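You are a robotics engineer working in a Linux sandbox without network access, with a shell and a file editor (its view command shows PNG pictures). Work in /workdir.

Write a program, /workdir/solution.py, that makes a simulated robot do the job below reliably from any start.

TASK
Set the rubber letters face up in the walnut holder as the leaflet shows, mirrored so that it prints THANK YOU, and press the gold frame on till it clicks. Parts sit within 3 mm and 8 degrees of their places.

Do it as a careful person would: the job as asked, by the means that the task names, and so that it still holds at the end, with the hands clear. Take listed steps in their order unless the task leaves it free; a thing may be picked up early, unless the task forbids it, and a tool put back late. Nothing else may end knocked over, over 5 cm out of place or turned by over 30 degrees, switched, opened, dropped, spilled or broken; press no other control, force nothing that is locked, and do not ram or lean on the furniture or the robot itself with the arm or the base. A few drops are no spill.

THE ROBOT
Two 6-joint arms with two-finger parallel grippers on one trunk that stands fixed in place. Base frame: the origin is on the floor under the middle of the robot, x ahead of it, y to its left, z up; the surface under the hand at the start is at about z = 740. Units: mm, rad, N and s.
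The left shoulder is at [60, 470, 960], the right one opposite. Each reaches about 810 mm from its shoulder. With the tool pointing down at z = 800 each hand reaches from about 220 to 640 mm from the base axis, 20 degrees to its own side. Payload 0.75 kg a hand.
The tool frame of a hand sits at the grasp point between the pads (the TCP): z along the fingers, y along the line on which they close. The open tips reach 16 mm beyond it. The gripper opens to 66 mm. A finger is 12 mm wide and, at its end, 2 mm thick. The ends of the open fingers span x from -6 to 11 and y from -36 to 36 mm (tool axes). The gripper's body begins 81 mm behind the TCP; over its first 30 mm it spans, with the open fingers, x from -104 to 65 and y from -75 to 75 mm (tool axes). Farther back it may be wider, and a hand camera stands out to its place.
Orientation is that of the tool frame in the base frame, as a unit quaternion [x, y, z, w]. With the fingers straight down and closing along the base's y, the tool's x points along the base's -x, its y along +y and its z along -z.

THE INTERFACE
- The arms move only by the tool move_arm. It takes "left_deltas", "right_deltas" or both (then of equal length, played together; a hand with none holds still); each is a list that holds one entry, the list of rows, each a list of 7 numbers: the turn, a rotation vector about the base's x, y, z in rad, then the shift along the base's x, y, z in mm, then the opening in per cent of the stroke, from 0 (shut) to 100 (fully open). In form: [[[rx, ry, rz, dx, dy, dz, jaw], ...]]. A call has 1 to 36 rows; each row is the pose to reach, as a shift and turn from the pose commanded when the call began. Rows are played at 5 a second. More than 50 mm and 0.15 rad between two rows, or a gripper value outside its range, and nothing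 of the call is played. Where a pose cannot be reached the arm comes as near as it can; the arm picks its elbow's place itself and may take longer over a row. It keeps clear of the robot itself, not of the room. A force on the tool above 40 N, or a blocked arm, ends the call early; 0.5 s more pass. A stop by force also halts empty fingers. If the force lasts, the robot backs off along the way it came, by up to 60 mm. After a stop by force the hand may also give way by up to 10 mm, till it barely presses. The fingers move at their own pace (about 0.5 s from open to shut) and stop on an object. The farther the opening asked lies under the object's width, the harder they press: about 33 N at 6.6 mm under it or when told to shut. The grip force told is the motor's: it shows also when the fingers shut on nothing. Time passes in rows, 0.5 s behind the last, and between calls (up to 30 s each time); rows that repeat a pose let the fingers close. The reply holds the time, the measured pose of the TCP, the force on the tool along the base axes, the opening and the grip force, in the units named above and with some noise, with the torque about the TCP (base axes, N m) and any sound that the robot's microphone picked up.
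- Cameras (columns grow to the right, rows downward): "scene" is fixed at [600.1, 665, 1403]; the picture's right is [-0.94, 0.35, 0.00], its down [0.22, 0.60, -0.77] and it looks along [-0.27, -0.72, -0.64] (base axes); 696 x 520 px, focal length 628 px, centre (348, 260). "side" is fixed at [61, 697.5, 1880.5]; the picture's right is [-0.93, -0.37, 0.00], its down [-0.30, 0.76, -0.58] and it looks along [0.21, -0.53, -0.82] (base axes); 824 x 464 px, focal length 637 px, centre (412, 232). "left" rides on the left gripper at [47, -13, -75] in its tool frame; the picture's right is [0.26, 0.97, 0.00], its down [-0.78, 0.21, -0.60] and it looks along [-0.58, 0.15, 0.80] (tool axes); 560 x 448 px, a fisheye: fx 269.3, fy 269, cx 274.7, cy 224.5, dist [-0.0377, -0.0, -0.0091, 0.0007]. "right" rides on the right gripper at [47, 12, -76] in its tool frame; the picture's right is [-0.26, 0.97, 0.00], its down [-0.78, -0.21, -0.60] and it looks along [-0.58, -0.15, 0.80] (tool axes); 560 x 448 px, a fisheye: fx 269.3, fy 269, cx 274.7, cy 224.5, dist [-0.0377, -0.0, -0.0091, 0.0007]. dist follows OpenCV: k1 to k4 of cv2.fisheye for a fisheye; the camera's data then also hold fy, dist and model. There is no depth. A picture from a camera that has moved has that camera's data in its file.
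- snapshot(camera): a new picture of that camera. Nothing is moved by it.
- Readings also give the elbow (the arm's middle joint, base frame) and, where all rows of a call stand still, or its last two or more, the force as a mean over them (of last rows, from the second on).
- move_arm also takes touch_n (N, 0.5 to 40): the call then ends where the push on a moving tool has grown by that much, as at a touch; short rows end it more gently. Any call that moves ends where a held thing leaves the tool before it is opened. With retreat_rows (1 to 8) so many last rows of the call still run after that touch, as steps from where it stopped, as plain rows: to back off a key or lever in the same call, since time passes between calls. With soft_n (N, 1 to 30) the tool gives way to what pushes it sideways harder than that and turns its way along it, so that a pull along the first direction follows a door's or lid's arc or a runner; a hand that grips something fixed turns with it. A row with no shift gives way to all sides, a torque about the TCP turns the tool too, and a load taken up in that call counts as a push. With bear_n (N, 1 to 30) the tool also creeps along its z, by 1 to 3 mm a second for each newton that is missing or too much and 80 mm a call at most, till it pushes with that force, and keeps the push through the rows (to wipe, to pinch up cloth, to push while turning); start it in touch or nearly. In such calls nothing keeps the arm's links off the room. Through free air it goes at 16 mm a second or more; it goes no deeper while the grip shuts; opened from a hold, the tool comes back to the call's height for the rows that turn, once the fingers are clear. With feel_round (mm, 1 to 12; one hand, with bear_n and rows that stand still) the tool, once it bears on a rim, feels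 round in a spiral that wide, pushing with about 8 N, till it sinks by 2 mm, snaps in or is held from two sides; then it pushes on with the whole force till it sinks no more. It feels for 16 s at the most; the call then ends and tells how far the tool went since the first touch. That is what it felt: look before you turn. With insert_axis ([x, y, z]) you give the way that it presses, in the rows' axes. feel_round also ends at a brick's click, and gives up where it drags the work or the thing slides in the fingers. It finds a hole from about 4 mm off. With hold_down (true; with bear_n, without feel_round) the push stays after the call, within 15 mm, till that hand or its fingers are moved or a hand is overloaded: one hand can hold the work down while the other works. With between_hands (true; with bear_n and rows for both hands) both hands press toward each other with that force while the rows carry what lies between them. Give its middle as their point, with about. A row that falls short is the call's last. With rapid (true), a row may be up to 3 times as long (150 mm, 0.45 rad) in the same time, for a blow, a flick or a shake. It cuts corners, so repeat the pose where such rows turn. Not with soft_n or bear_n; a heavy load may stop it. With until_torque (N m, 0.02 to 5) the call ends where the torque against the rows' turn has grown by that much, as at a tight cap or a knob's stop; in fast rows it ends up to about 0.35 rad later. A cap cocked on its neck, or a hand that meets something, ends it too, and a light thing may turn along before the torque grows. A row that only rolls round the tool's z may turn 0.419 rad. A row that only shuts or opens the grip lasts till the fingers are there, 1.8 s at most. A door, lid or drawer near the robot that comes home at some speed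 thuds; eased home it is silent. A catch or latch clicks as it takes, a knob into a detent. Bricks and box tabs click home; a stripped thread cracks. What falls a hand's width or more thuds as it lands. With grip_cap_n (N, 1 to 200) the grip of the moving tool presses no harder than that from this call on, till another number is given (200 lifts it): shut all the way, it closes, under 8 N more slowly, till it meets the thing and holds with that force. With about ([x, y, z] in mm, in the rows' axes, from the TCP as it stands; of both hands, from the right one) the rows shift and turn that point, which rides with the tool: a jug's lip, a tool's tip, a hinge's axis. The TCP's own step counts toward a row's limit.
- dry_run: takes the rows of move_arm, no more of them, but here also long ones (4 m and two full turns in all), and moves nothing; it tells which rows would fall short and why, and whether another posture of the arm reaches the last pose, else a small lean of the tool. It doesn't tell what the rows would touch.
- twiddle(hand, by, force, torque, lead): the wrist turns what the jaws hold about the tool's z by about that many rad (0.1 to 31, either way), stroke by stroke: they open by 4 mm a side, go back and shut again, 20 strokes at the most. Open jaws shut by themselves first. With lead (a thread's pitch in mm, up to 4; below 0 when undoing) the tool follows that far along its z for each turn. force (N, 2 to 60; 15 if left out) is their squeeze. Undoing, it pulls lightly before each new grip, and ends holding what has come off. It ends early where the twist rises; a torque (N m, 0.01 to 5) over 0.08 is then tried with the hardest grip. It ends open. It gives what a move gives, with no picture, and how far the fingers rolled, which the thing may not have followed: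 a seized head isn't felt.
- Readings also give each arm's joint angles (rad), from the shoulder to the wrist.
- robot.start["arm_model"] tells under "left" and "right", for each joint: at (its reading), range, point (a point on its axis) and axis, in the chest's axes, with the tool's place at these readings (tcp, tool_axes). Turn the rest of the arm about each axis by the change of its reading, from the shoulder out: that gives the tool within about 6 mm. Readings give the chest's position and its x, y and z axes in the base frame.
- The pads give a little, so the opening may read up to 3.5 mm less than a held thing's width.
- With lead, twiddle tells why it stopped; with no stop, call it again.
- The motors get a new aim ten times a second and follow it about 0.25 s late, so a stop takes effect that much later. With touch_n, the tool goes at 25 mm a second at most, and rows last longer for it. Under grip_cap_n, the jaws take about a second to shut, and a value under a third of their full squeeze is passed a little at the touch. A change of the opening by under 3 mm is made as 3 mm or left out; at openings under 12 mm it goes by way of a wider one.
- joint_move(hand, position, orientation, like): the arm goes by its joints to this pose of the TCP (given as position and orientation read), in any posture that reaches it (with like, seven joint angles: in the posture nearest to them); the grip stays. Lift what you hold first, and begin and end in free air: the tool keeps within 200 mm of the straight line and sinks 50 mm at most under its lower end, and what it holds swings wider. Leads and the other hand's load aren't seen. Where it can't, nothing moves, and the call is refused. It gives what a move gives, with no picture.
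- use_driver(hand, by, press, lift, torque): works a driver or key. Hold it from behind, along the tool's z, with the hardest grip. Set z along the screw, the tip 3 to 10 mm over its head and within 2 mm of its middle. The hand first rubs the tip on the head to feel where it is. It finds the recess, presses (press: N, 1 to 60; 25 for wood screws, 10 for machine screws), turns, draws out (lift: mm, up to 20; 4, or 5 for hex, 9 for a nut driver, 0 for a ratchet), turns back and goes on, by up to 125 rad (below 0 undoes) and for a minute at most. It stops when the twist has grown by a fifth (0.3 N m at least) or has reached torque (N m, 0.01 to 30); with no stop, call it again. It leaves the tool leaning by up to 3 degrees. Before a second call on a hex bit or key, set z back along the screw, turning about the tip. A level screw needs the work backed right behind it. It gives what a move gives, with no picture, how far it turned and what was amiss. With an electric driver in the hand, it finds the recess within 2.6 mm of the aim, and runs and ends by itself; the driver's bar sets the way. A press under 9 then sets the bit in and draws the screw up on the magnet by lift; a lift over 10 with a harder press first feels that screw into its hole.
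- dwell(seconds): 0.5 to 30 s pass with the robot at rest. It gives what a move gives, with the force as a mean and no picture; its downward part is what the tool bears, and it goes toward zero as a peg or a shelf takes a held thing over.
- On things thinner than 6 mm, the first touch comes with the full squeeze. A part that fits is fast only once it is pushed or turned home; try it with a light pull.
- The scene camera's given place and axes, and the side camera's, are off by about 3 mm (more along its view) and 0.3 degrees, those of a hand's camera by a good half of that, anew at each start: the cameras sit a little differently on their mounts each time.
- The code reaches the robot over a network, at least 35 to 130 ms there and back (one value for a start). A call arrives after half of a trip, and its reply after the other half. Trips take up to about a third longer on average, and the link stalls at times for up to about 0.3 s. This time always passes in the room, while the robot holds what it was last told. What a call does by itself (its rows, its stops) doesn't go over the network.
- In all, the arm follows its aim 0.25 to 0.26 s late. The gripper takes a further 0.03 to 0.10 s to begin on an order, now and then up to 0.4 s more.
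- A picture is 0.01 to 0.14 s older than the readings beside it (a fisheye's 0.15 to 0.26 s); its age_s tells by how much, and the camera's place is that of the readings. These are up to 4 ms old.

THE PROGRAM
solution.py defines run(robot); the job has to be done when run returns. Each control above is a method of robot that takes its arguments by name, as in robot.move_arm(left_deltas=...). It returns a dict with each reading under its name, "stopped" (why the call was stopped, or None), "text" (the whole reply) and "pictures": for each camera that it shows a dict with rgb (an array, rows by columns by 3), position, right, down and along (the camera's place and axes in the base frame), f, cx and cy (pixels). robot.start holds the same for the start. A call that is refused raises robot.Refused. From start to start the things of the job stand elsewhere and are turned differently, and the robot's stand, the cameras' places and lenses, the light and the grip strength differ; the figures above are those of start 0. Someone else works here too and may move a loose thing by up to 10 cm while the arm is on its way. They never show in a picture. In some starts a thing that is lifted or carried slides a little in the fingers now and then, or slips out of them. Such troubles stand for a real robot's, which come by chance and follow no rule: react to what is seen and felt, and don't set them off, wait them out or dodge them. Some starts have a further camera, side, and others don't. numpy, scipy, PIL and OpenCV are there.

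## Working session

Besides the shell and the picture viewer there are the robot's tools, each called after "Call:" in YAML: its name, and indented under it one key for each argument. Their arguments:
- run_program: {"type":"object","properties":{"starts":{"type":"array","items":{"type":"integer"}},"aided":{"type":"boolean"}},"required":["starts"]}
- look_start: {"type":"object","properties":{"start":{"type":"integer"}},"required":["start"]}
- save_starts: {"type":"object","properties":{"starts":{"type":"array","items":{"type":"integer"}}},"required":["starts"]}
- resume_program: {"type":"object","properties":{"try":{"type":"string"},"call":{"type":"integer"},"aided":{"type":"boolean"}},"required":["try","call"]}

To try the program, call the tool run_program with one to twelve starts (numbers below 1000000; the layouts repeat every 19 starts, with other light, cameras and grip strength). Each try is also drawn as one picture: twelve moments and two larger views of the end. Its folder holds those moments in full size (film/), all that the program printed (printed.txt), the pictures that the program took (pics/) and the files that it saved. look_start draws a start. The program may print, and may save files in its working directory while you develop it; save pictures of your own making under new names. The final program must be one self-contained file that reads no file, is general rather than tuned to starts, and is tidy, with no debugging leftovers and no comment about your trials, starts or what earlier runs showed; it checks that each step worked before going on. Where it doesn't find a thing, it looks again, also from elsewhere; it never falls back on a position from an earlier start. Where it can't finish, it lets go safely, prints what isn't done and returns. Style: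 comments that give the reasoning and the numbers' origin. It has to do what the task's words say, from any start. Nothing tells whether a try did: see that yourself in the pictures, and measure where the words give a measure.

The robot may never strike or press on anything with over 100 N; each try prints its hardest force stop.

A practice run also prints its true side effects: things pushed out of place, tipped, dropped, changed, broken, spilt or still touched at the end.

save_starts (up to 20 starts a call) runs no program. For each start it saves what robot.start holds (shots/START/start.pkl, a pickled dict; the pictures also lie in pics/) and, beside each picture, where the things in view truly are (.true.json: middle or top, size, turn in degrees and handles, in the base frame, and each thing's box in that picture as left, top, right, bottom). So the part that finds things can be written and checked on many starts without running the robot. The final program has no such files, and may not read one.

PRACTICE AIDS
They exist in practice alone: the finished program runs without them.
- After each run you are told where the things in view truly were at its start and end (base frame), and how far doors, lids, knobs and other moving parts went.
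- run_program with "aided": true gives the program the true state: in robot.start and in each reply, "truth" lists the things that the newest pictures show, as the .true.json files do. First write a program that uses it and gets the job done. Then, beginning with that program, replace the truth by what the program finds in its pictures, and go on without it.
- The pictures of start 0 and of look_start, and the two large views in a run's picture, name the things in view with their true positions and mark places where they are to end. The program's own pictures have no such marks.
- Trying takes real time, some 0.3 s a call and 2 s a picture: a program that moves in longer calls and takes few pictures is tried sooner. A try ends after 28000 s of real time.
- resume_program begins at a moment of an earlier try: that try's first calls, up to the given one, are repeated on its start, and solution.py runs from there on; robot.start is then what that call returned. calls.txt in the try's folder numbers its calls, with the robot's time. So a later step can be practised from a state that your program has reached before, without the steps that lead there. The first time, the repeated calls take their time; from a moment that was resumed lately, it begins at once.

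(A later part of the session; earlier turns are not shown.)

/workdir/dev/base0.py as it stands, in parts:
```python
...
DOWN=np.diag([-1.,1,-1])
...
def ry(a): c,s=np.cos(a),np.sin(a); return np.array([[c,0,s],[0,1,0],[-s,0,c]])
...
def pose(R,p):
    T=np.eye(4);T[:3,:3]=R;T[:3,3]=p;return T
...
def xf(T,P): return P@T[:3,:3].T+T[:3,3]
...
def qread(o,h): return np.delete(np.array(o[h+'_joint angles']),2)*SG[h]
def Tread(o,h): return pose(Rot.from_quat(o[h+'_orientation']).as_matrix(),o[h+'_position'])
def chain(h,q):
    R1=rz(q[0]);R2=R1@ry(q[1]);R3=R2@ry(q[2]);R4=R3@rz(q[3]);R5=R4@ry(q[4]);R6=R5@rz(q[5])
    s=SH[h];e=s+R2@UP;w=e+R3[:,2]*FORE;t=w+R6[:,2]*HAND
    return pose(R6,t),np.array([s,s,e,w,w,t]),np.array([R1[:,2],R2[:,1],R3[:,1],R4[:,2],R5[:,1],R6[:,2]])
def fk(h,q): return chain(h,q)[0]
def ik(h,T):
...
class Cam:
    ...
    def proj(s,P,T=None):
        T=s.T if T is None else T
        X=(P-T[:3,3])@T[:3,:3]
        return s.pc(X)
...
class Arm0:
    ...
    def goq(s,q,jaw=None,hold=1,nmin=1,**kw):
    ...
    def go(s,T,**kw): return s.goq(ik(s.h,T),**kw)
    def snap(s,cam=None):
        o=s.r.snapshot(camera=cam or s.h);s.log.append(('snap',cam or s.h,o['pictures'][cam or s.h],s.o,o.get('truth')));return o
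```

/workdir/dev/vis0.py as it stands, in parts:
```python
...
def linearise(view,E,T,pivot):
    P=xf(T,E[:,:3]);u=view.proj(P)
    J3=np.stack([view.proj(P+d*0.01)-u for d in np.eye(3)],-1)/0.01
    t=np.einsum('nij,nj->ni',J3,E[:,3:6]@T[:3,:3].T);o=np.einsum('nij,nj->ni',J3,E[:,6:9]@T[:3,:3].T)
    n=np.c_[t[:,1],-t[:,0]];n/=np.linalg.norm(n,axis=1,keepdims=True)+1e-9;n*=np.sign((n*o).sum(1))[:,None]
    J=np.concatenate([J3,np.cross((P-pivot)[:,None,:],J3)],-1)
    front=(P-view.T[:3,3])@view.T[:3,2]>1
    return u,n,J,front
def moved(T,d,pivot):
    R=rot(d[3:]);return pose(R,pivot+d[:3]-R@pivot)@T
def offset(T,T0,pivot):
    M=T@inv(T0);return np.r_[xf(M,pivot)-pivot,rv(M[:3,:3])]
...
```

View /tmp/t7.png

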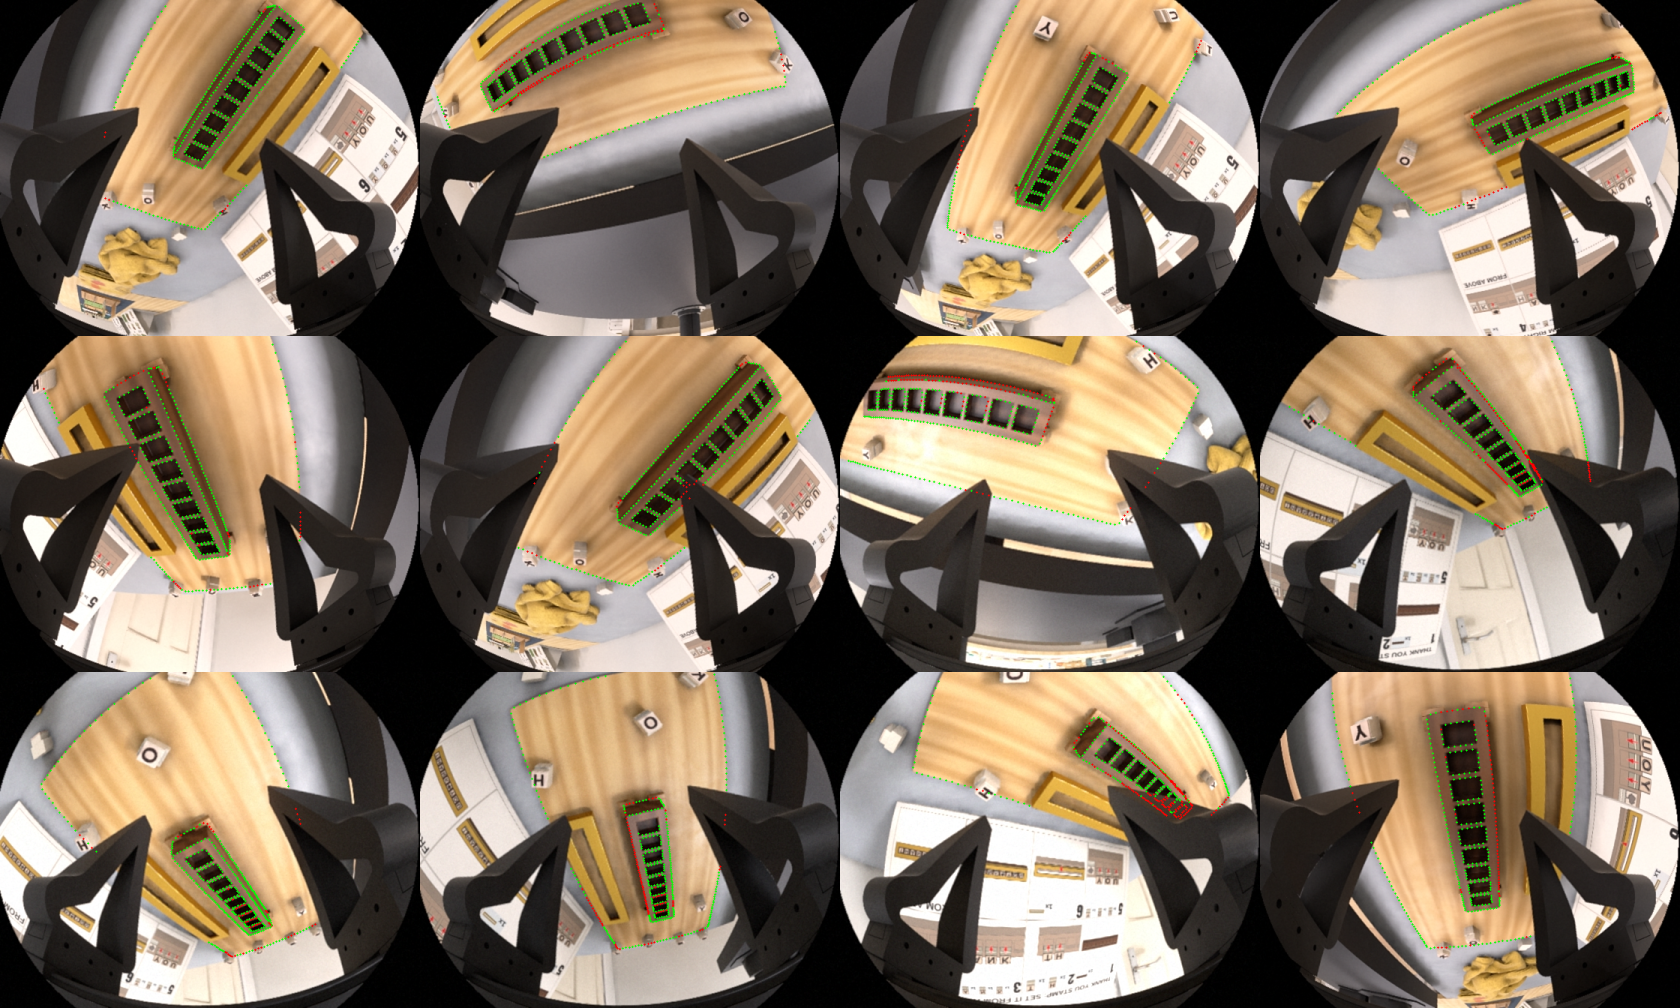

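```bash
cd /workdir/dev; cat > v2.py <<'EOF'
from vis0 import *
from scipy.optimize import least_squares
out=pickle.load(open('loc0.pkl','rb'))
S=pickle.load(open('../shots/0/start.pkl','rb')); c=Cam(S['pictures']['left'])
from collections import defaultdict
acc=defaultdict(list)
for st,res in out.items():
    for r in res:
        I=r['info']
        if (I['w']>0.1).mean()<0.75: continue
        c.T=r['Tread'];E=I['E'];P=xf(r['T'],E[:,:3])
        o=E[:,6:9].copy(); o[:,2]=0
        pxmm=((c.proj(P+0.01*o@r['T'][:3,:3].T)-c.proj(P))*I['n']).sum(1)/0.01
        for e,rr,q,k in zip(E,I['r'],I['q'],pxmm):
            if q>0.4 and abs(k)>1.0:
                tag=int(e[11]); 
                if tag<100: acc[(tag,'long' if abs(e[4])>.5 else 'short' if abs(e[3])>.5 else 'v')].append(rr/k)
                else: acc[(tag,'')].append(rr/k)
for k in sorted(acc):
    if k[0]<100: print(k,len(acc[k]),'%.2f'%np.median(acc[k]))
print(np.array([np.median(acc[(100+i,'')]) for i in range(36)]).reshape(9,4).T.round(2))
def grav(h,q):
    T,P,A=chain(h,q)
    g=np.array([0,0,-1.]); e=P[2];w=P[3];s=P[0]
    pts=[(s+e)/2,(e+w)/2,w+T[:3,2]*80]
    out=np.zeros(6)
    for m,p,last in zip((0.8,0.7,1.0),pts,(2,3,6)):
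        for j in range(last): out[j]+=m*9.81*np.cross(p-P[j],g)@A[j]/1000
    return out
MOUNT={}
for h,p,r,a in (('left',[47.2,-12.4,-75.9],[0.256,0.9667,0],[-0.5763,0.1533,0.8027]),('right',[47.1,12.3,-75.2],[-0.256,0.9667,0],[-0.5765,-0.153,0.8027])):
    MOUNT[h]=pose(Rot.from_matrix(np.array([r,np.cross(a,r),a]).T).as_matrix(),p)
for st,res in out.items():
    for h in ('left','right'):
        R=[r for r in res if r['h']==h and (r['info']['w']>0.1).mean()>0.66]
        def f(x,ret=False):
            o=[]
            for r in R:
                q=ik(h,Tread(r['o'],h)); q=(q+qread(r['o'],h))/2
                T=fk(h,q+x[:6]*D+np.r_[0,x[6:10],0]*D*grav(h,q))@moved(MOUNT[h],np.r_[x[10:13],x[13:16]*D],MOUNT[h][:3,3])
                T[:3,3]+=x[16:19]
                d=offset(r['Tc'],T,T[:3,3]); o.append(np.r_[d[:3],d[3:]/D])
            o=np.array(o)
            if ret: return o
            return np.r_[(o/[.7,.7,.7,.2,.2,.2]).ravel(),x[:6]/4,x[6:10]/1,x[10:13]/1.5,x[13:16]/0.17,x[16:19]/0.5]
        x=least_squares(f,np.zeros(19),loss='soft_l1').x
        o=f(x,True)
        print(st,h[0],len(R),'dq',x[:6].round(1),'sag',x[6:10].round(2),'cam',x[10:13].round(1),x[13:16].round(2),'b',x[16:].round(1),'mad',(1.48*np.median(abs(o),0)).round(2))
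        if st==7 and h=='left': print(o.round(1))
EOF
python3 v2.py
```

```text
(0, 'long') 2680 -0.02
(0, 'short') 323 0.20
(1, 'long') 2444 -0.30
(1, 'short') 230 0.00
(1, 'v') 1023 -0.02
(2, 'long') 2983 0.02
(2, 'short') 387 0.09
(3, 'long') 1349 0.03
(3, 'short') 218 -0.09
(4, 'long') 502 0.22
(4, 'v') 23 0.02
[[ 0.02  0.01  0.02  0.07  0.1   0.09  0.05  0.04  0.03]
 [-0.04 -0.09 -0.1  -0.13 -0.14 -0.18 -0.15 -0.1  -0.07]
 [ 0.23  0.18  0.13  0.04  0.   -0.13 -0.11 -0.16 -0.2 ]
 [-0.24 -0.17 -0.13 -0.08 -0.01 -0.01  0.1   0.19  0.25]]
12 l 22 dq [-1.4  0.1  0.8  4.2 -0.6 -3.8] sag [ 0.01 -0.15 -0.08 -0.05] cam [ 0.5  0.1 -1.3] [-0.27 -0.02 -0.01] b [-0.6 -2.8  0. ] mad [0.55 0.26 0.4  0.14 0.14 0.05]
12 r 22 dq [-0.1 -0.5  1.1  0.8 -1.9  0.5] sag [ 0.02 -0.16 -0.16 -0.59] cam [-0.4  1.  -1.1] [-0.04 -0.22 -0.01] b [-2.8 -1.1  0.1] mad [0.86 0.43 0.44 0.12 0.22 0.11]
7 l 22 dq [-2.4 -0.3  0.3  5.9 -2.  -0.4] sag [ 0.04  0.   -0.06  0.14] cam [-0.3  2.5  1.1] [-0.3  -0.32 -0.01] b [-1.8 -3.  -0.1] mad [0.59 0.63 0.34 0.09 0.15 0.05]
[[-0.4 -0.4 -0.2  0.  -0.1  0. ]
 [-0.3 -0.1  0.3  0.1 -0.   0. ]
 [-0.4 -0.5 -0.   0.   0.1  0. ]
 [ 0.5  0.9 -0.1 -0.1  0.2  0. ]
 [ 2.  -0.5 -0.3  0.   0.7  0. ]
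 [-1.5 -0.  -0.2  0.  -0.4  0. ]
 [ 0.3  0.2  0.6  0.1  0.  -0. ]
 [ 0.2 -0.1 -0.3  0.   0.3 -0.1]
 [-1.4 -1.3 -0.1  0.1 -0.2  0. ]
 [-0.3 -0.5 -0.1  0.1 -0.2  0.1]
 [-0.1 -0.1 -0.3  0.  -0.   0. ]
 [-0.6  0.5  0.6 -0.1 -0.  -0. ]
 [ 1.6  0.   0.6 -0.1  0.4  0. ]
 [ 0.3  0.8 -0.1  0.1  0.1 -0. ]
 [ 0.4  0.8  0.1 -0.1  0.   0. ]
 [-0.7 -0.4 -0.6  0.3 -0.5  0. ]
 [-0.   0.2 -0.1 -0.1 -0.1  0. ]
 [-0.8  0.5  0.3 -0.2 -0.3 -0. ]
 [ 0.3  0.1  0.1 -0.   0.   0.1]
 [-1.  -0.1  0.5 -0.1 -0.1 -0.1]
 [ 0.2 -1.  -0.6  0.  -0.   0. ]
 [ 0.6 -0.5 -0.1 -0.1  0.1  0.1]]
7 r 14 dq [-1.5  0.5  0.   2.2  2.8  3.1] sag [-0.01 -0.27 -0.49  0.37] cam [ 3.5  0.1 -2.5] [ 0.07 -0.16  0.01] b [0.5 0.1 0.1] mad [0.26 0.62 0.38 0.1  0.17 0.06]
17 l 22 dq [ 0.3 -0.2  0.9 -0.5  0.2 -1.1] sag [ 0.01 -0.19 -0.02  0.09] cam [ 0.5  0.3 -0.1] [ 0.02 -0.18 -0.01] b [ 0.4 -0.3  0.1] mad [0.8  0.48 0.61 0.08 0.23 0.12]
17 r 21 dq [-0.3 -0.7  0.5  1.4 -1.6  4.7] sag [ 0.03 -0.05  0.07 -0.15] cam [-1.4  0.8  0.7] [-0.01 -0.4  -0.  ] b [-4.  -1.7 -0.3] mad [0.33 0.31 0.39 0.09 0.15 0.11]
2 l 21 dq [ 0.2  0.1  0.4  0.2  1.5 -1.5] sag [-0.   -0.11 -0.28  0.25] cam [ 3.7  0.9 -1. ] [ 0.04 -0.13 -0.02] b [ 2.4 -0.7  0.1] mad [0.79 0.34 0.51 0.1  0.12 0.1 ]
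2 r 21 dq [ 0.5 -0.5  1.2 -1.1 -0.9 -2.9] sag [ 0.04 -0.18  0.15  0.28] cam [0.5 1.3 1. ] [ 0.03 -0.2  -0.01] b [-0.4  0.1  0. ] mad [0.55 0.34 0.36 0.14 0.18 0.09]
```

```bash
cd /workdir/dev; cat > v3.py <<'EOF'
from vis0 import *
out=pickle.load(open('loc0.pkl','rb'))
S=pickle.load(open('../shots/0/start.pkl','rb')); c=Cam(S['pictures']['left'])
names='hx hy ztop pitch px py offx offy bx by f cx cy k1 bias_l bias_w pz'.split()
for st,res in out.items():
  for h in ('left','right'):
    HH=np.zeros((len(names),)*2);bb=np.zeros(len(names))
    for r in res:
        I=r['info']
        if (I['w']>0.1).mean()<0.7 or r['h']!=h: continue
        c.T=r['Tread'];E=I['E'];u,n,J,_=linearise(c,E,r['T'],c.T[:3,3])
        A=np.einsum('ni,nij->nj',n,J);G=A[:,:3]@r['T'][:3,:3];tag=E[:,11].astype(int);P=E[:,:3]
        hold=tag<3;pk=tag>=100;bd=(tag==3)|(tag==4)
        B=np.zeros((len(E),len(names)))
        B[:,0]=hold*G[:,0]*P[:,0]/22;B[:,1]=hold*G[:,1]*P[:,1]/112;B[:,2]=(hold|pk)*(P[:,2]>770)*G[:,2]
        k=(tag-100)//4-4;B[:,3]=pk*k*G[:,1];B[:,4]=pk*G[:,1]*(P[:,1]-k*23)/19;B[:,5]=pk*G[:,0]*P[:,0]/25
        B[:,6]=(hold|pk)*G[:,0];B[:,7]=(hold|pk)*G[:,1];B[:,8]=bd*G[:,0]*P[:,0]/120;B[:,9]=bd*G[:,1]*P[:,1]/270
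        x=(u-c.c);B[:,10]=(x*n).sum(1)/269;B[:,11]=n[:,0];B[:,12]=n[:,1];B[:,13]=(x*n).sum(1)*(x**2).sum(1)/269**2/100
        B[:,14]=~bd;B[:,15]=bd;B[:,16]=pk*G[:,2]
        w=I['w']*(tag!=1)*(tag!=4)/(1+(I['r']/0.4)**2)
        Haa=(A.T*w)@A;Hab=(A.T*w)@B;K=np.linalg.solve(Haa,Hab).T
        HH+=(B.T*w)@B-K@Hab;bb+=(B.T*w)@I['r']-K@((A.T*w)@I['r'])
    pr=np.ones(len(names))*0.01;pr[[8,9]]=1e5
    x=np.linalg.solve(HH+np.diag(pr),bb)
    print(st,h[0],' '.join('%s %.2f'%(a,b) for a,b in zip(names,x)))
EOF
python3 v3.py
```

```text
12 l hx -0.01 hy -0.14 ztop 0.27 pitch 0.01 px 0.08 py 0.05 offx -0.12 offy -0.04 bx -0.00 by 0.00 f 0.14 cx 0.09 cy -0.25 k1 -0.08 bias_l -0.17 bias_w 0.11 pz -0.21
12 r hx -0.02 hy 0.00 ztop -0.15 pitch 0.05 px 0.07 py -0.01 offx -0.09 offy -0.08 bx -0.00 by 0.00 f 0.86 cx 0.03 cy -0.15 k1 -0.24 bias_l -0.05 bias_w 0.26 pz -0.16
7 l hx -0.03 hy 0.06 ztop -0.24 pitch 0.05 px -0.01 py -0.03 offx -0.01 offy 0.06 bx -0.00 by 0.00 f 0.07 cx 0.21 cy -0.35 k1 -0.08 bias_l 0.01 bias_w 0.20 pz -0.06
7 r hx -0.03 hy -0.03 ztop 0.36 pitch 0.02 px 0.12 py 0.09 offx -0.11 offy 0.18 bx -0.00 by 0.00 f -0.14 cx 0.12 cy 0.01 k1 0.00 bias_l -0.09 bias_w 0.03 pz -0.23
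17 l hx -0.05 hy -0.17 ztop 0.61 pitch 0.01 px 0.16 py 0.11 offx -0.09 offy 0.28 bx -0.00 by 0.00 f -0.04 cx -0.14 cy 0.17 k1 0.13 bias_l -0.15 bias_w 0.09 pz -0.24
17 r hx -0.02 hy -0.17 ztop 0.49 pitch 0.02 px 0.19 py 0.17 offx -0.08 offy -0.21 bx -0.00 by 0.00 f 0.29 cx 0.08 cy -0.05 k1 -0.02 bias_l -0.17 bias_w 0.20 pz -0.34
2 l hx 0.01 hy -0.06 ztop 0.09 pitch 0.03 px 0.12 py 0.09 offx -0.05 offy -0.26 bx -0.00 by 0.00 f 0.50 cx 0.11 cy -0.03 k1 -0.12 bias_l -0.12 bias_w 0.19 pz -0.19
2 r hx -0.04 hy -0.09 ztop 0.25 pitch 0.02 px 0.14 py 0.10 offx -0.17 offy -0.00 bx -0.00 by 0.00 f -0.40 cx 0.18 cy -0.05 k1 0.07 bias_l -0.07 bias_w 0.17 pz -0.21
```

```bash
cd /workdir/dev; cat > ../solution.py <<'EOF'
import sys; sys.path.insert(0,'/workdir/dev')
from base0 import *
def show(tag,a,o):
    T=Tread(o,a.h); q=qread(o,a.h)
    print(tag,'t',o['time'],'dp',(T[:3,3]-a.T[:3,3]).round(1),'dq',((q-ik(a.h,a.T))*1000).round(0),'F',o[a.h+'_force'],'w',o[a.h+'_width'],o['stopped'] or '')
def run(robot):
    log=[]
    A={h:Arm0(robot,h,log) for h in ('left','right')}
    def jm(a,T):
        o=robot.joint_move(hand=a.h,position=T[:3,3].tolist(),orientation=Rot.from_matrix(T[:3,:3]).as_quat().tolist())
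        a.T=T;a.q=ik(a.h,T);a.o=o;show('jm',a,o);log.append(('jm',a.h,[T],o));return o
    for h,s in (('left',1),('right',-1)):
        a=A[h]
        o=jm(a,pose(DOWN,[330,200*s,960]))
        if s>0: print(o['text'])
        show('hold',a,a.goq(a.q,hold=2))
    a=A['right']
    print(robot.dry_run(right_deltas=[[[0,0,0,0,0,-10,100]]])['text'])
    print(robot.dry_run(right_deltas=[[[0,0,0,400,0,-10,100]]])['text'])
    for h,s in (('right',-1),('left',1)):
        a=A[h]
        a.go(pose(DOWN,[400,60*s,880]))
        q0=a.q.copy()
        for k in [1,2,3,4,5,4,3,2,1,0,-1,-2,-3,-4,-5,-4,-3,-2,-1,0,1,2]:
            o=a.goq(q0+k*np.array([2,10,-5,2,3,3])/1000,hold=1)
            if s<0: print(k,((qread(o,h)-q0)*1000).round(0),((ik(h,Tread(o,h))-q0)*1000).round(1),o[h+'_force'])
        a.go(pose(DOWN@ry(-0.3),[400,60*s,880]))
        for j in (100,80,60,40,27,15,0):
            show('jaw',a,a.goq(a.q,jaw=j,hold=3)); a.snap()
        a.go(pose(DOWN,[330,200*s,960]),jaw=0)
    a=A['right']
    a.go(pose(DOWN,[350,-130,860]))
    for z in range(790,725,-5):
        show('z%d'%z,a,a.go(pose(DOWN,[350,-130,z]),hold=2))
        if abs(a.o['right_force'][2])>30: break
    a.snap()
    a.go(pose(DOWN,[350,-130,800]))
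    o=a.go(pose(DOWN,[350,-130,740]),nmin=12,touch_n=8); show('touch',a,o)
    o=a.goq(a.q,hold=1); show('after',a,o)
    o=a.go(pose(DOWN,[350,-130,800])); show('up60',a,o)
    pickle.dump((robot.start,log),open('log.pkl','wb'))
EOF
```

```text
(no output)
```

Call:
run_program:
  starts: [12]

```text
start 12: the program ran to its end; ended at 107 s after 103 calls; force stops 1, the hardest at 44 N; side effects: none; picture: runs/005_start12/film.png
truly, at the start (base frame, mm): letter t block middle [535.0, 139.0, 764.0], turned 72.0 degrees; letter h block middle [404.0, -310.0, 764.0], turned 95.0 degrees; letter a block middle [400.0, -259.0, 764.0], turned 83.0 degrees; letter n block middle [330.0, -55.0, 764.0], turned -55.0 degrees; letter k block middle [306.0, -223.0, 764.0], turned -130.0 degrees; maple leaf block middle [308.0, 105.0, 764.0], turned 176.0 degrees; letter y block middle [424.0, 74.0, 764.0], turned -147.0 degrees; letter o block middle [453.0, -252.0, 764.0], turned -58.0 degrees; letter u block middle [308.0, 187.0, 764.0], turned 61.0 degrees; gold retaining frame middle [505.0, -65.0, 757.0], turned -90.0 degrees; walnut stamp holder middle [420.0, -65.0, 765.0], turned -90.0 degrees; letter stamp board middle [420.0, -65.0, 749.0], turned -90.0 degrees; leaflet middle [660.0, -137.0, 873.0], turned -88.0 degrees; leaf-stamped t-shirt middle [448.0, -506.0, 770.0], its own corners (two of the hem, then the upper outer ends) [[467.0, -458.0, 742.0], [462.0, -523.0, 741.0], [465.0, -590.0, 741.0], [409.0, -444.0, 741.0]], the middle of its top edge [437.0, -559.0, 767.0], 21% lying open
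truly, at the end (base frame, mm): letter t block middle [535.0, 139.0, 764.0], turned 72.0 degrees; letter h block middle [404.0, -310.0, 764.0], turned 95.0 degrees; letter a block middle [400.0, -259.0, 764.0], turned 83.0 degrees; letter n block middle [330.0, -55.0, 764.0], turned -55.0 degrees; letter k block middle [306.0, -223.0, 764.0], turned -130.0 degrees; maple leaf block middle [308.0, 105.0, 764.0], turned 176.0 degrees; letter y block middle [424.0, 74.0, 764.0], turned -147.0 degrees; letter o block middle [453.0, -252.0, 764.0], turned -58.0 degrees; letter u block middle [308.0, 187.0, 764.0], turned 61.0 degrees; gold retaining frame middle [505.0, -65.0, 757.0], turned -90.0 degrees; walnut stamp holder middle [420.0, -65.0, 765.0], turned -90.0 degrees; letter stamp board middle [420.0, -65.0, 749.0], turned -90.0 degrees; leaflet middle [660.0, -137.0, 873.0], turned -88.0 degrees; leaf-stamped t-shirt middle [448.0, -506.0, 770.0], its own corners (two of the hem, then the upper outer ends) [[467.0, -458.0, 742.0], [462.0, -523.0, 741.0], [465.0, -590.0, 741.0], [409.0, -444.0, 741.0]], the middle of its top edge [437.0, -559.0, 767.0], 21% lying open; swatch book board middle [665.0, -115.0, 533.0], turned -90.0 degrees
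866, 0.63, 0.0, 1.679, 0.0, 0.834, 0.864]
right_elbow: [205.9, -299.1, 1167.0]
right joints allow a turn about the tool's z of: [2.094, -3.84]
chest position: [-0.0, 0.1, 959.9]
chest axes: [[1.0, 0.0001, 0.0], [-0.0001, 1.0, 0.0], [0.0, 0.0, 1.0]]
stops so far: 1, the hardest at 44 N
stopped in row 3 (right hand): the force on the tool passed its limit at 44 N (the readings are from after the stop); the commanded pose is now the measured one
z750 t 95.3 dp [-0.7 -0.3 15.2] dq [  1. -36.   1.   0.  36.  -1.] F [-2.5, -2.3, 0.2] w 0.0 stopped in row 3 (right hand): the force on the tool passed its limit at 44 N (the readings are from after the stop); the commanded pose is now the measured one
z745 t 96.5 dp [ 0.1  0.3 20.1] dq [  1. -45.   1.   0.  42.  -1.] F [-0.4, -1.5, 2.8] w 0.0 
z740 t 97.7 dp [ 1.1  1.6 25. ] dq [  1. -57.   2.   0.  46.  -1.] F [-2.9, -3.3, 11.3] w 0.4 
z735 t 98.9 dp [ 1.3  2.  30. ] dq [  1. -68.   4.   2.  53.  -1.] F [-4.5, -5.2, 22.2] w 1.1 
z730 t 100.1 dp [ 1.3  2.1 35. ] dq [  1. -80.   5.   2.  62.  -1.] F [-9.8, -10.3, 29.3] w 1.8 
STOP time: 104.8
left_position: [330.8, 201.3, 945.7]
left_orientation: [0.0, 1.0, 0.011, -0.012]
left_force: [0.0, 1.1, -0.4]
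left_wrist_torque: [-0.05, 0.0, -0.01]
left_width: 0.0
left_grasp_force: 22.9
left_joint angles: [0.782, 0.157, 0.0, 1.759, 0.002, 1.258, 0.78]
left_elbow: [134.9, 396.0, 1247.0]
right_position: [352.4, -128.0, 765.0]
right_orientation: [0.001, 1.0, 0.004, 0.003]
right_force: [-1.7, -1.0, 0.6]
right_wrist_torque: [0.15, -0.19, 0.0]
right_width: 0.0
right_grasp_force: 0.1
right_joint angles: [0.864, 0.634, 0.0, 1.674, 0.002, 0.822, 0.862]
right_elbow: [206.8, -298.8, 1165.9]
right joints allow a turn about the tool's z of: [2.094, -3.84]
chest position: [-0.0, 0.1, 959.9]
chest axes: [[1.0, 0.0, 0.0], [0.0, 1.0, 0.0], [0.0, 0.0, 1.0]]
stops so far: 1, the hardest at 44 N
stopped in row 13 (right hand): the force on the tool changed by as much as was asked; the commanded pose now lies on the row's line, as far along as the tool got
touch t 104.8 dp [ 2.4  2.  25. ] dq [ -1. -55.  -3.   2.  46.  -3.] F [-1.7, -1.0, 0.6] w 0.0 stopped in row 13 (right hand): the force on the tool changed by as much as was asked; the commanded pose now lies on the row's line, as far along as the tool got
after t 105.8 dp [ 2.4  2.1 25.1] dq [ -3. -55.  -3.   2.  48.  -3.] F [-1.4, -0.4, 0.7] w 0.0 
up60 t 107.0 dp [ 0.3 -0.  12.1] dq [ -1. -12. -28.   3.  58.  -3.] F [-0.6, 0.5, -5.4] w 0.0
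```

```bash
cd /workdir/runs; cat $(ls -d */ | tail -1)printed.txt | grep -v -e '^left_' -e '^right_' -e '^chest'
```

```text
jm t 1.7 dp [ -0.7  -0.9 -12.5] dq [-4. 34. -3. -2.  1. -6.] F [8.3, -9.3, 0.9] w 66.0 
time: 1.7
hold t 2.9 dp [ -1.   -0.4 -12.9] dq [-2. 34.  1. -2.  0. -6.] F [7.6, -8.0, 0.4] w 66.0 
jm t 4.1 dp [  0.8  -0.4 -13. ] dq [-3. 39. -6.  2.  7. -5.] F [8.0, 6.7, -0.5] w 66.0 
hold t 5.3 dp [  0.   -1.1 -13.7] dq [-1. 36. -1.  2.  3. -5.] F [7.4, 7.2, 0.3] w 66.0 
every row is in reach
right hand would fall short: row 1 (row 1: the arm is stretched; short by 162.0 mm and 0.0 rad; no clear posture reaches the last pose from here)
1 [-0. 21. -2.  3.  7. -4.] [-0.9 20.2 -0.7  2.4  5.9 -1.5] [-8.9, -10.8, -0.5]
2 [-0. 25. -2.  7.  7. -4.] [-0.3 25.8 -2.4  5.8  7.3 -1.7] [-4.1, -6.9, 0.6]
3 [ 3. 35. -4.  9.  8.  5.] [ 3.1 36.  -2.8  8.5  7.1  7. ] [-8.9, -12.0, 0.1]
4 [ 5. 46. -7.  7.  8.  7.] [ 5.5 44.6 -4.4  5.   7.6  8.3] [-8.5, -11.2, -0.1]
5 [  7.  58. -16.   9.  14.   7.] [  6.6  58.2 -16.2   8.8  14.    8.4] [-4.8, -6.5, 2.6]
4 [  7.  58. -18.   9.  15.   7.] [  6.6  57.3 -15.5   8.8  14.2   8.5] [-5.2, -6.1, -1.0]
3 [  7.  58. -16.   9.  12.   7.] [  6.1  57.7 -14.7  10.   11.4   5.6] [3.8, 4.0, 0.4]
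2 [  5.  58. -13.   5.  12.   5.] [  5.3  57.9 -12.3   2.9  10.9   6.6] [7.0, 10.3, -0.1]
1 [ 3. 58. -2.  5.  3.  3.] [ 3.  57.2 -2.2  4.3  2.8  3.9] [9.5, 12.5, -1.3]
0 [-0. 53. -0.  5.  5.  2.] [ 0.2 52.2  0.8  3.9  2.   1.2] [10.7, 11.6, -3.0]
-1 [-0. 44.  5.  3.  0.  2.] [-0.4 45.2  1.8  1.7  1.1  1.1] [5.5, 7.5, -3.1]
-2 [-2. 30.  7. -2. -2. -7.] [-2.1 29.7  8.5 -1.2 -2.6 -7.9] [10.7, 13.2, -2.0]
-3 [-2. 18. 14. -3. -7. -7.] [-2.4 16.3 16.1 -3.8 -9.3 -7.4] [10.6, 13.5, -0.8]
-4 [-4. 14. 14. -3. -4. -7.] [-4.5 13.5 15.3 -3.8 -5.8 -7.5] [6.8, 6.3, -4.1]
-5 [-7.  0. 19. -7. -9. -9.] [-7.9  0.7 19.3 -7.7 -8.1 -8. ] [11.6, 12.8, -1.5]
-4 [ -7.   0.  24. -10. -14.  -9.] [ -7.3   0.   25.4 -12.2 -14.5  -8.2] [3.5, 4.1, -2.2]
-3 [ -7.   0.  24. -10. -14.  -9.] [ -6.7  -1.8  28.  -10.9 -16.8  -8. ] [5.5, 6.7, -0.8]
-2 [ -5.   0.  24.  -7. -11.  -9.] [-5.8 -0.1 23.4 -6.1 -9.9 -8.3] [-4.5, -6.0, -1.4]
-1 [-4.  0. 17. -2. -4. -7.] [-3.2 -0.6 19.1 -3.2 -5.4 -6.4] [-9.4, -10.4, -1.3]
0 [-0.  0. 17. -2. -4. -5.] [-0.9  0.8 15.8 -3.2 -3.5 -4.1] [-5.5, -7.0, 0.1]
1 [ 2. 11. 14.  0. -4.  3.] [ 0.9 12.8 11.8 -0.7 -1.8  3.1] [-9.1, -10.7, -0.9]
2 [ 2. 23.  5.  3.  1.  3.] [ 1.  23.3  5.3  4.4  0.8  4. ] [-7.7, -8.0, 0.9]
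jaw t 32.2 dp [ -3.5  -4.1 -24.6] dq [-1. 45.  3.  6.  2. -2.] F [7.8, 9.9, -2.9] w 66.0 
jaw t 33.9 dp [ -3.6  -4.  -24.3] dq [ 0. 43.  5.  5.  0. -2.] F [7.9, 10.2, -2.1] w 53.0 
jaw t 35.6 dp [ -3.6  -4.  -24.1] dq [ 2. 43.  5.  1.  0.  3.] F [6.3, 8.3, -2.8] w 40.0 
jaw t 37.4 dp [ -4.2  -3.5 -23.8] dq [ 2. 41.  5.  5.  0. -4.] F [4.7, 6.7, -2.9] w 26.0 
jaw t 38.9 dp [ -3.8  -3.7 -23.3] dq [ 2. 41.  5.  3.  0. -0.] F [5.2, 5.9, -2.8] w 18.0 
jaw t 40.4 dp [ -4.4  -3.3 -23.1] dq [ 2. 41.  6.  5.  0. -0.] F [4.9, 8.7, -2.5] w 9.9 
jaw t 42.1 dp [ -4.8  -3.2 -23. ] dq [ 2. 39.  6.  8.  0. -0.] F [4.6, 7.5, -1.6] w 0.0 
jaw t 70.5 dp [ -2.1   3.7 -24.1] dq [  3.  46.  -4. -10.   5.   7.] F [8.8, -12.7, -1.7] w 66.0 
jaw t 72.7 dp [ -2.5   4.1 -24.4] dq [  3.  46.  -1. -10.   3.   7.] F [8.8, -12.0, -2.0] w 53.0 
jaw t 74.2 dp [ -2.6   4.1 -24.1] dq [  3.  45.  -1. -10.   3.   7.] F [7.1, -9.1, -3.1] w 40.0 
jaw t 75.9 dp [ -2.6   4.1 -23.8] dq [  3.  45.   1. -10.   3.   7.] F [7.1, -10.5, -1.9] w 26.0 
jaw t 77.6 dp [ -2.7   4.2 -23.6] dq [  3.  43.   1. -10.   3.   7.] F [7.1, -10.3, -2.5] w 18.0 
jaw t 79.4 dp [ -2.9   4.4 -23.2] dq [  3.  43.   3. -10.   2.   7.] F [7.1, -10.0, -1.3] w 9.9 
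jaw t 80.9 dp [ -2.9   4.4 -22.9] dq [  3.  41.   3. -10.   2.   7.] F [4.3, -6.5, -3.2] w 0.0 
z790 t 85.4 dp [ 0.  -0.5 -0.7] dq [-1.  3. -4. -2.  6.  2.] F [0.9, 1.5, 4.0] w 0.0 
z785 t 86.7 dp [ 0.2 -0.4 -0.9] dq [-1.  4. -5. -2.  5.  2.] F [0.7, 0.0, 3.3] w 0.0 
z780 t 87.9 dp [-0.2 -0.8 -0.9] dq [-1.  3. -3. -2.  5.  2.] F [1.2, 1.5, 4.1] w 0.0 
z775 t 89.1 dp [-0.8 -1.6 -2.1] dq [-1.  4.  1. -2.  3.  2.] F [-1.5, -1.5, 3.4] w 0.0 
z770 t 90.3 dp [-0.6 -1.2 -2. ] dq [ 1.  4.  1. -2.  2.  2.] F [1.7, 0.3, 3.9] w 0.0 
z765 t 91.5 dp [-0.6 -1.2  0.2] dq [-1.  0.  0. -2.  5.  2.] F [-0.1, -1.0, 9.1] w 0.0 
z760 t 92.7 dp [-0.4 -1.1  5.2] dq [ -1. -11.   2.  -2.  14.   2.] F [-2.9, -4.1, 19.0] w 0.0 
z755 t 94.0 dp [-0.3 -1.1 10.1] dq [ -1. -22.   2.  -2.  25.   1.] F [-6.9, -8.3, 27.8] w 0.0 
STOP time: 95.3
right joints allow a turn about the tool's z of: [2.094, -3.84]
stops so far: 1, the hardest at 44 N
stopped in row 3 (right hand): the force on the tool passed its limit at 44 N (the readings are from after the stop); the commanded pose is now the measured one
z750 t 95.3 dp [-0.7 -0.3 15.2] dq [  1. -36.   1.   0.  36.  -1.] F [-2.5, -2.3, 0.2] w 0.0 stopped in row 3 (right hand): the force on the tool passed its limit at 44 N (the readings are from after the stop); the commanded pose is now the measured one
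z745 t 96.5 dp [ 0.1  0.3 20.1] dq [  1. -45.   1.   0.  42.  -1.] F [-0.4, -1.5, 2.8] w 0.0 
z740 t 97.7 dp [ 1.1  1.6 25. ] dq [  1. -57.   2.   0.  46.  -1.] F [-2.9, -3.3, 11.3] w 0.4 
z735 t 98.9 dp [ 1.3  2.  30. ] dq [  1. -68.   4.   2.  53.  -1.] F [-4.5, -5.2, 22.2] w 1.1 
z730 t 100.1 dp [ 1.3  2.1 35. ] dq [  1. -80.   5.   2.  62.  -1.] F [-9.8, -10.3, 29.3] w 1.8 
STOP time: 104.8
right joints allow a turn about the tool's z of: [2.094, -3.84]
stops so far: 1, the hardest at 44 N
stopped in row 13 (right hand): the force on the tool changed by as much as was asked; the commanded pose now lies on the row's line, as far along as the tool got
touch t 104.8 dp [ 2.4  2.  25. ] dq [ -1. -55.  -3.   2.  46.  -3.] F [-1.7, -1.0, 0.6] w 0.0 stopped in row 13 (right hand): the force on the tool changed by as much as was asked; the commanded pose now lies on the row's line, as far along as the tool got
after t 105.8 dp [ 2.4  2.1 25.1] dq [ -3. -55.  -3.   2.  48.  -3.] F [-1.4, -0.4, 0.7] w 0.0 
up60 t 107.0 dp [ 0.3 -0.  12.1] dq [ -1. -12. -28.   3.  58.  -3.] F [-0.6, 0.5, -5.4] w 0.0 
```

```bash
cd /workdir/dev; cat > g0.py <<'EOF'
from vis0 import *
S,log=pickle.load(open('../runs/005_start12/log.pkl','rb'))
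sn=[e for e in log if e[0]=='snap']
ims=[cv2.resize((255*(sn[i][2]['rgb'][:,:,::-1]/255)**0.6).astype(np.uint8),None,fx=1.7,fy=1.7,interpolation=cv2.INTER_CUBIC) for i in (0,2,4,6)]
cv2.imwrite('/tmp/t.png',np.vstack([np.hstack(ims[:2]),np.hstack(ims[2:])]))
EOF
python3 g0.py
```

```text
(no output)
```

View /tmp/t.png

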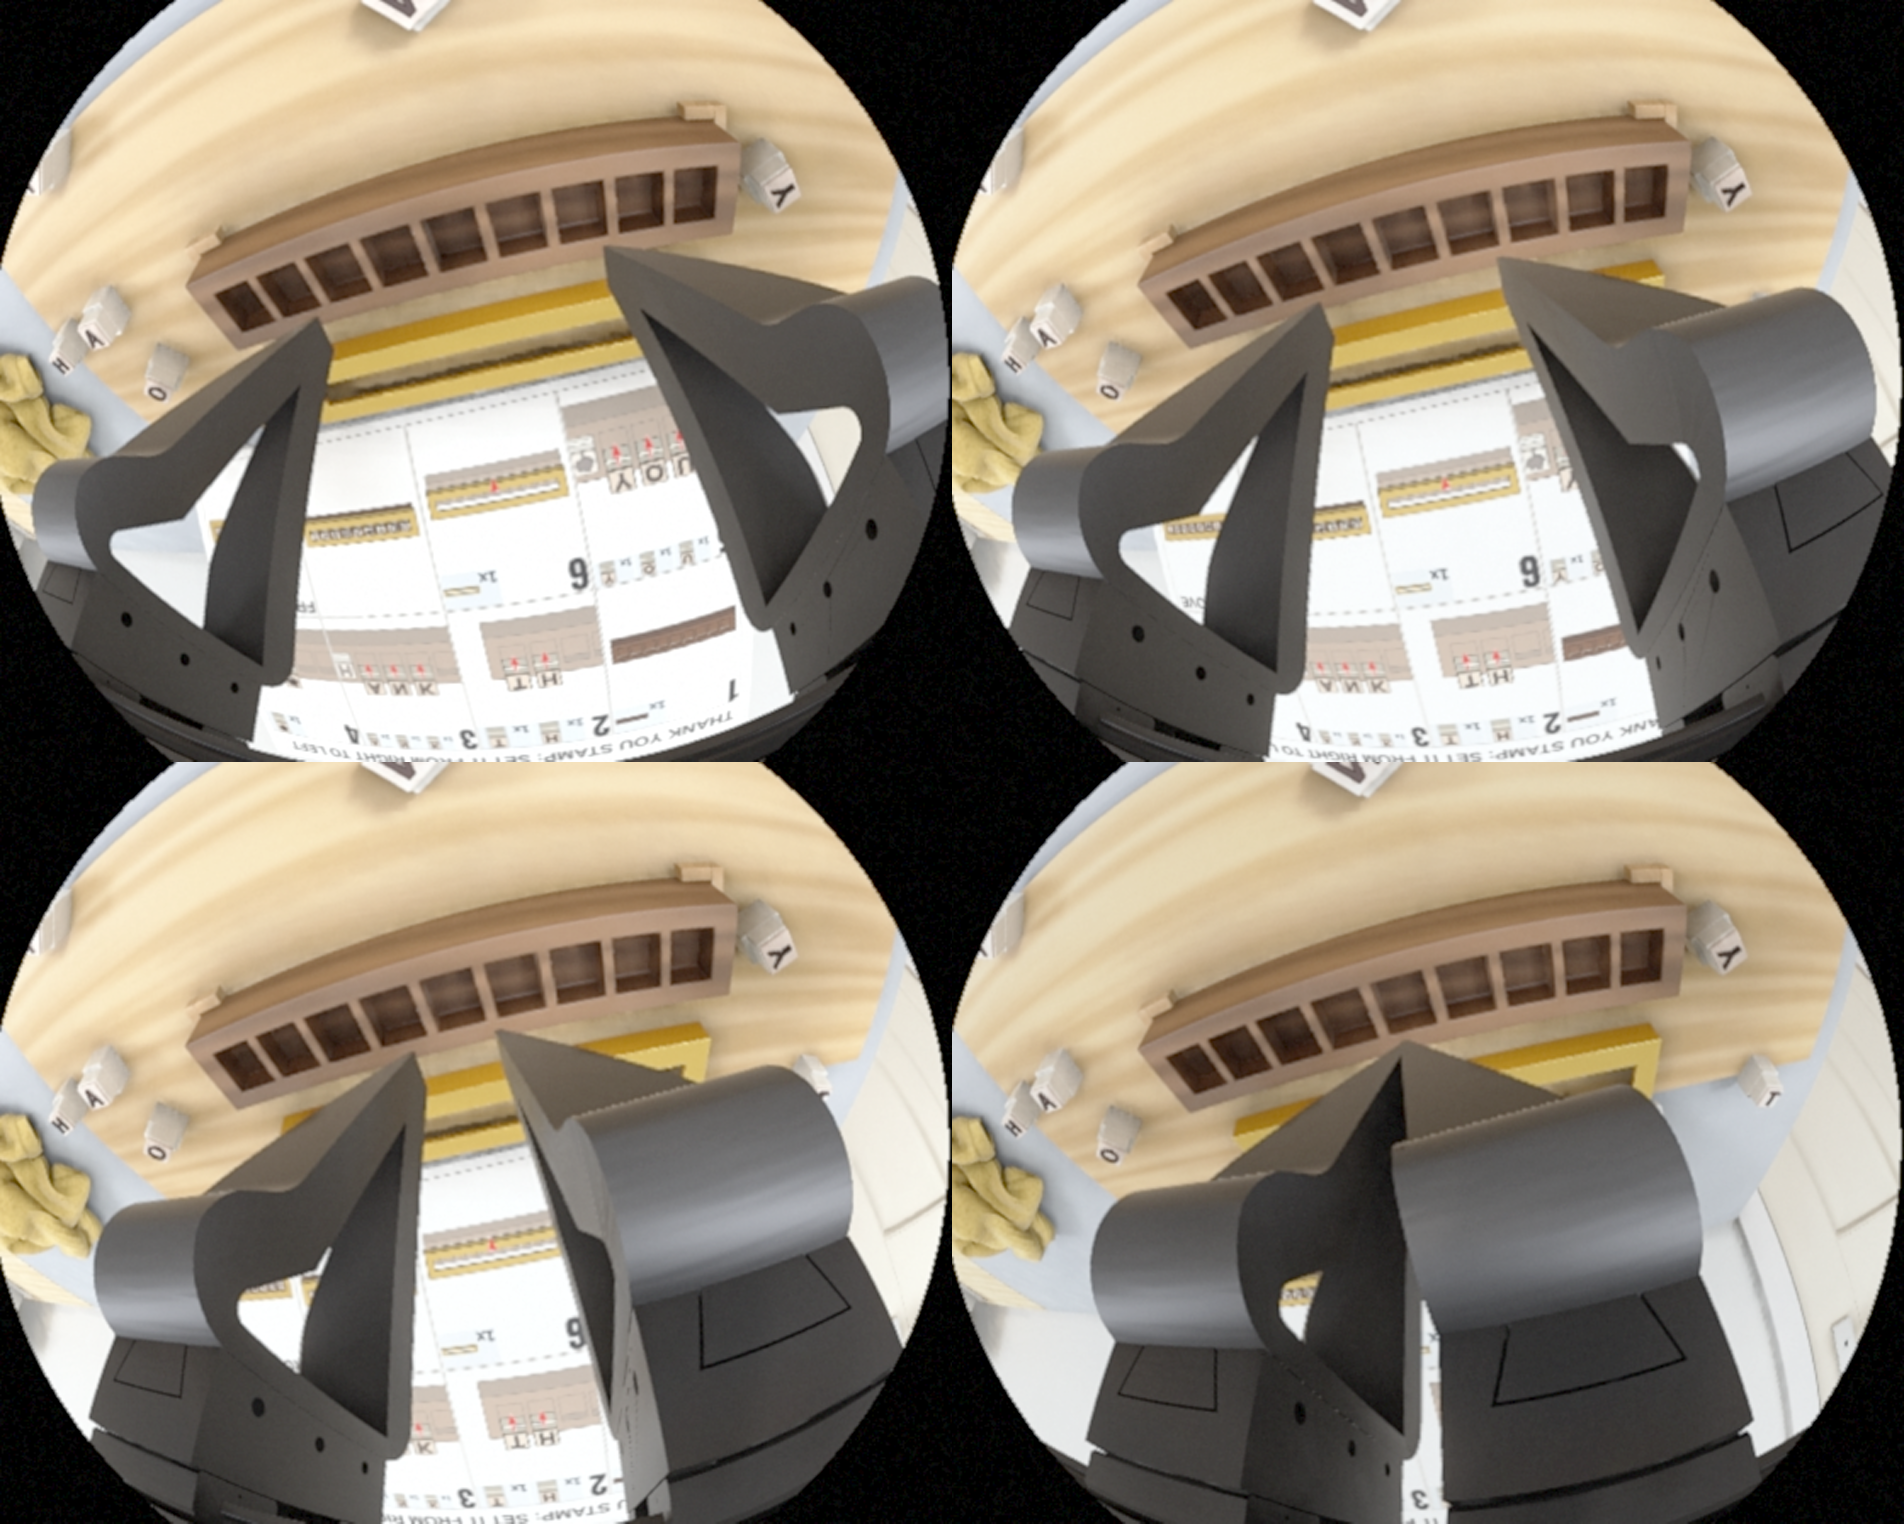

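```bash
cd /workdir/dev; cat > g1.py <<'EOF'
from vis0 import *
from scipy.optimize import least_squares
S,log=pickle.load(open('../runs/005_start12/log.pkl','rb'))
sn=[e for e in log if e[0]=='snap']
c=Cam(sn[0][2])
M=pose(Rot.from_matrix(np.array([[-0.256,0.9667,0],np.cross([-0.5765,-0.153,0.8027],[-0.256,0.9667,0]),[-0.5765,-0.153,0.8027]]).T).as_matrix(),[47.1,12.3,-75.2])
W=[66,40,18,0];OFF=[(0,0),(952,0),(0,762),(952,762)]
F={'tipfront':{(-1,0):(318,319),(-1,1):(1321,304),(-1,2):(413,1052),(-1,3):(1404,1041),(1,0):(605,247),(1,1):(1498,258),(1,2):(498,1031)},
'tipback':{(-1,0):(332,349),(-1,1):(1333,334),(-1,2):(425,1083),(1,0):(608,281),(1,1):(1503,290),(1,2):(502,1063)},
'base':{(-1,0):(293,672),(-1,1):(1305,682),(-1,2):(406,1448),(-1,3):(1419,1447),(1,0):(748,616),(1,1):(1626,640),(1,2):(615,1425)},
'notch':{(1,0):(770,324),(1,1):(1620,347),(1,2):(548,1128),(-1,0):(172,474),(-1,1):(1180,447),(-1,2):(280,1190)},
'cylout':{(1,0):(915,278),(1,1):(1800,290),(1,2):(770,1066),(1,3):(1625,1085),(-1,2):(128,1203),(-1,3):(1135,1190),(-1,1):(1045,452)},
'cylin':{(1,1):(1655,328),(1,2):(575,1118),(1,3):(1395,1143),(-1,2):(228,1192),(-1,1):(1122,446)},
'cyloutlow':{(1,1):(1872,437),(1,2):(842,1238),(1,3):(1700,1275),(-1,2):(135,1335),(-1,3):(1125,1343),(-1,1):(1036,568)},
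'carr':{(1,2):(900,1345),(1,3):(1752,1422),(-1,2):(90,1420),(-1,3):(1087,1438)},
'sq':{(1,1):(1789,550),(1,2):(702,1367),(1,3):(1494,1404),(-1,2):(181,1396),(-1,3):(1215,1410),(-1,1):(1073,618)},
'hole1':{(1,0):(871,529),(1,1):(1714,581),(-1,0):(126,619),(-1,1):(1138,633),(-1,2):(258,1407),(-1,3):(1300,1412)},
'hole3':{(1,0):(793,628),(1,1):(1658,663),(-1,0):(234,688),(-1,1):(1250,699),(-1,2):(365,1467),(-1,3):(1387,1469)},
'slot':{(1,0):(642,312),(1,1):(1528,323),(-1,0):(301,383),(-1,1):(1307,372),(-1,2):(407,1122)},
}
N=list(F)
def res(x):
    T=moved(M,np.r_[0,x[0],0,x[1:4]*D],M[:3,3]);o=[]
    for i,n in enumerate(N):
        X=x[4+3*i:7+3*i]
        for (s,k),uv in F[n].items():
            u=(np.array(uv)-OFF[k]+.5)/1.7-.5
            o+=list(c.proj(np.array([X[0],s*(W[k]/2+X[1]),X[2]]),T)-u)
    return np.r_[o,x[1:4]/0.17]
r=least_squares(res,np.r_[0,0,0,0,np.tile([5,0,-20],len(N))],loss='soft_l1')
print(r.x[:4]);i=0
for k,n in enumerate(N):
    m=len(F[n])*2;print(n,r.x[4+3*k:7+3*k].round(1),np.sqrt((r.fun[i:i+m]**2).mean()).round(1));i+=m
EOF
python3 g1.py
```

```text
[-0.038 -0.177  0.    -0.023]
tipfront [ 9.4  0.3 14.9] 0.8
tipback [ 2.3 -0.6 13.1] 1.0
base [-25.1   7.2 -54.7] 2.0
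notch [ 20.1   6.  -39. ] 5.5
cylout [ 27.6  23.9 -46. ] 1.7
cylin [ 28.1   5.7 -48.2] 2.9
cyloutlow [ 19.7  25.6 -59.4] 2.5
carr [ 21.   24.8 -71.6] 2.8
sq [ 21.2  10.  -65.8] 1.8
hole1 [ 14.    6.9 -62.9] 1.0
hole3 [ -8.8   6.6 -63. ] 0.9
slot [ 3.7  1.5 -3.7] 0.9
```

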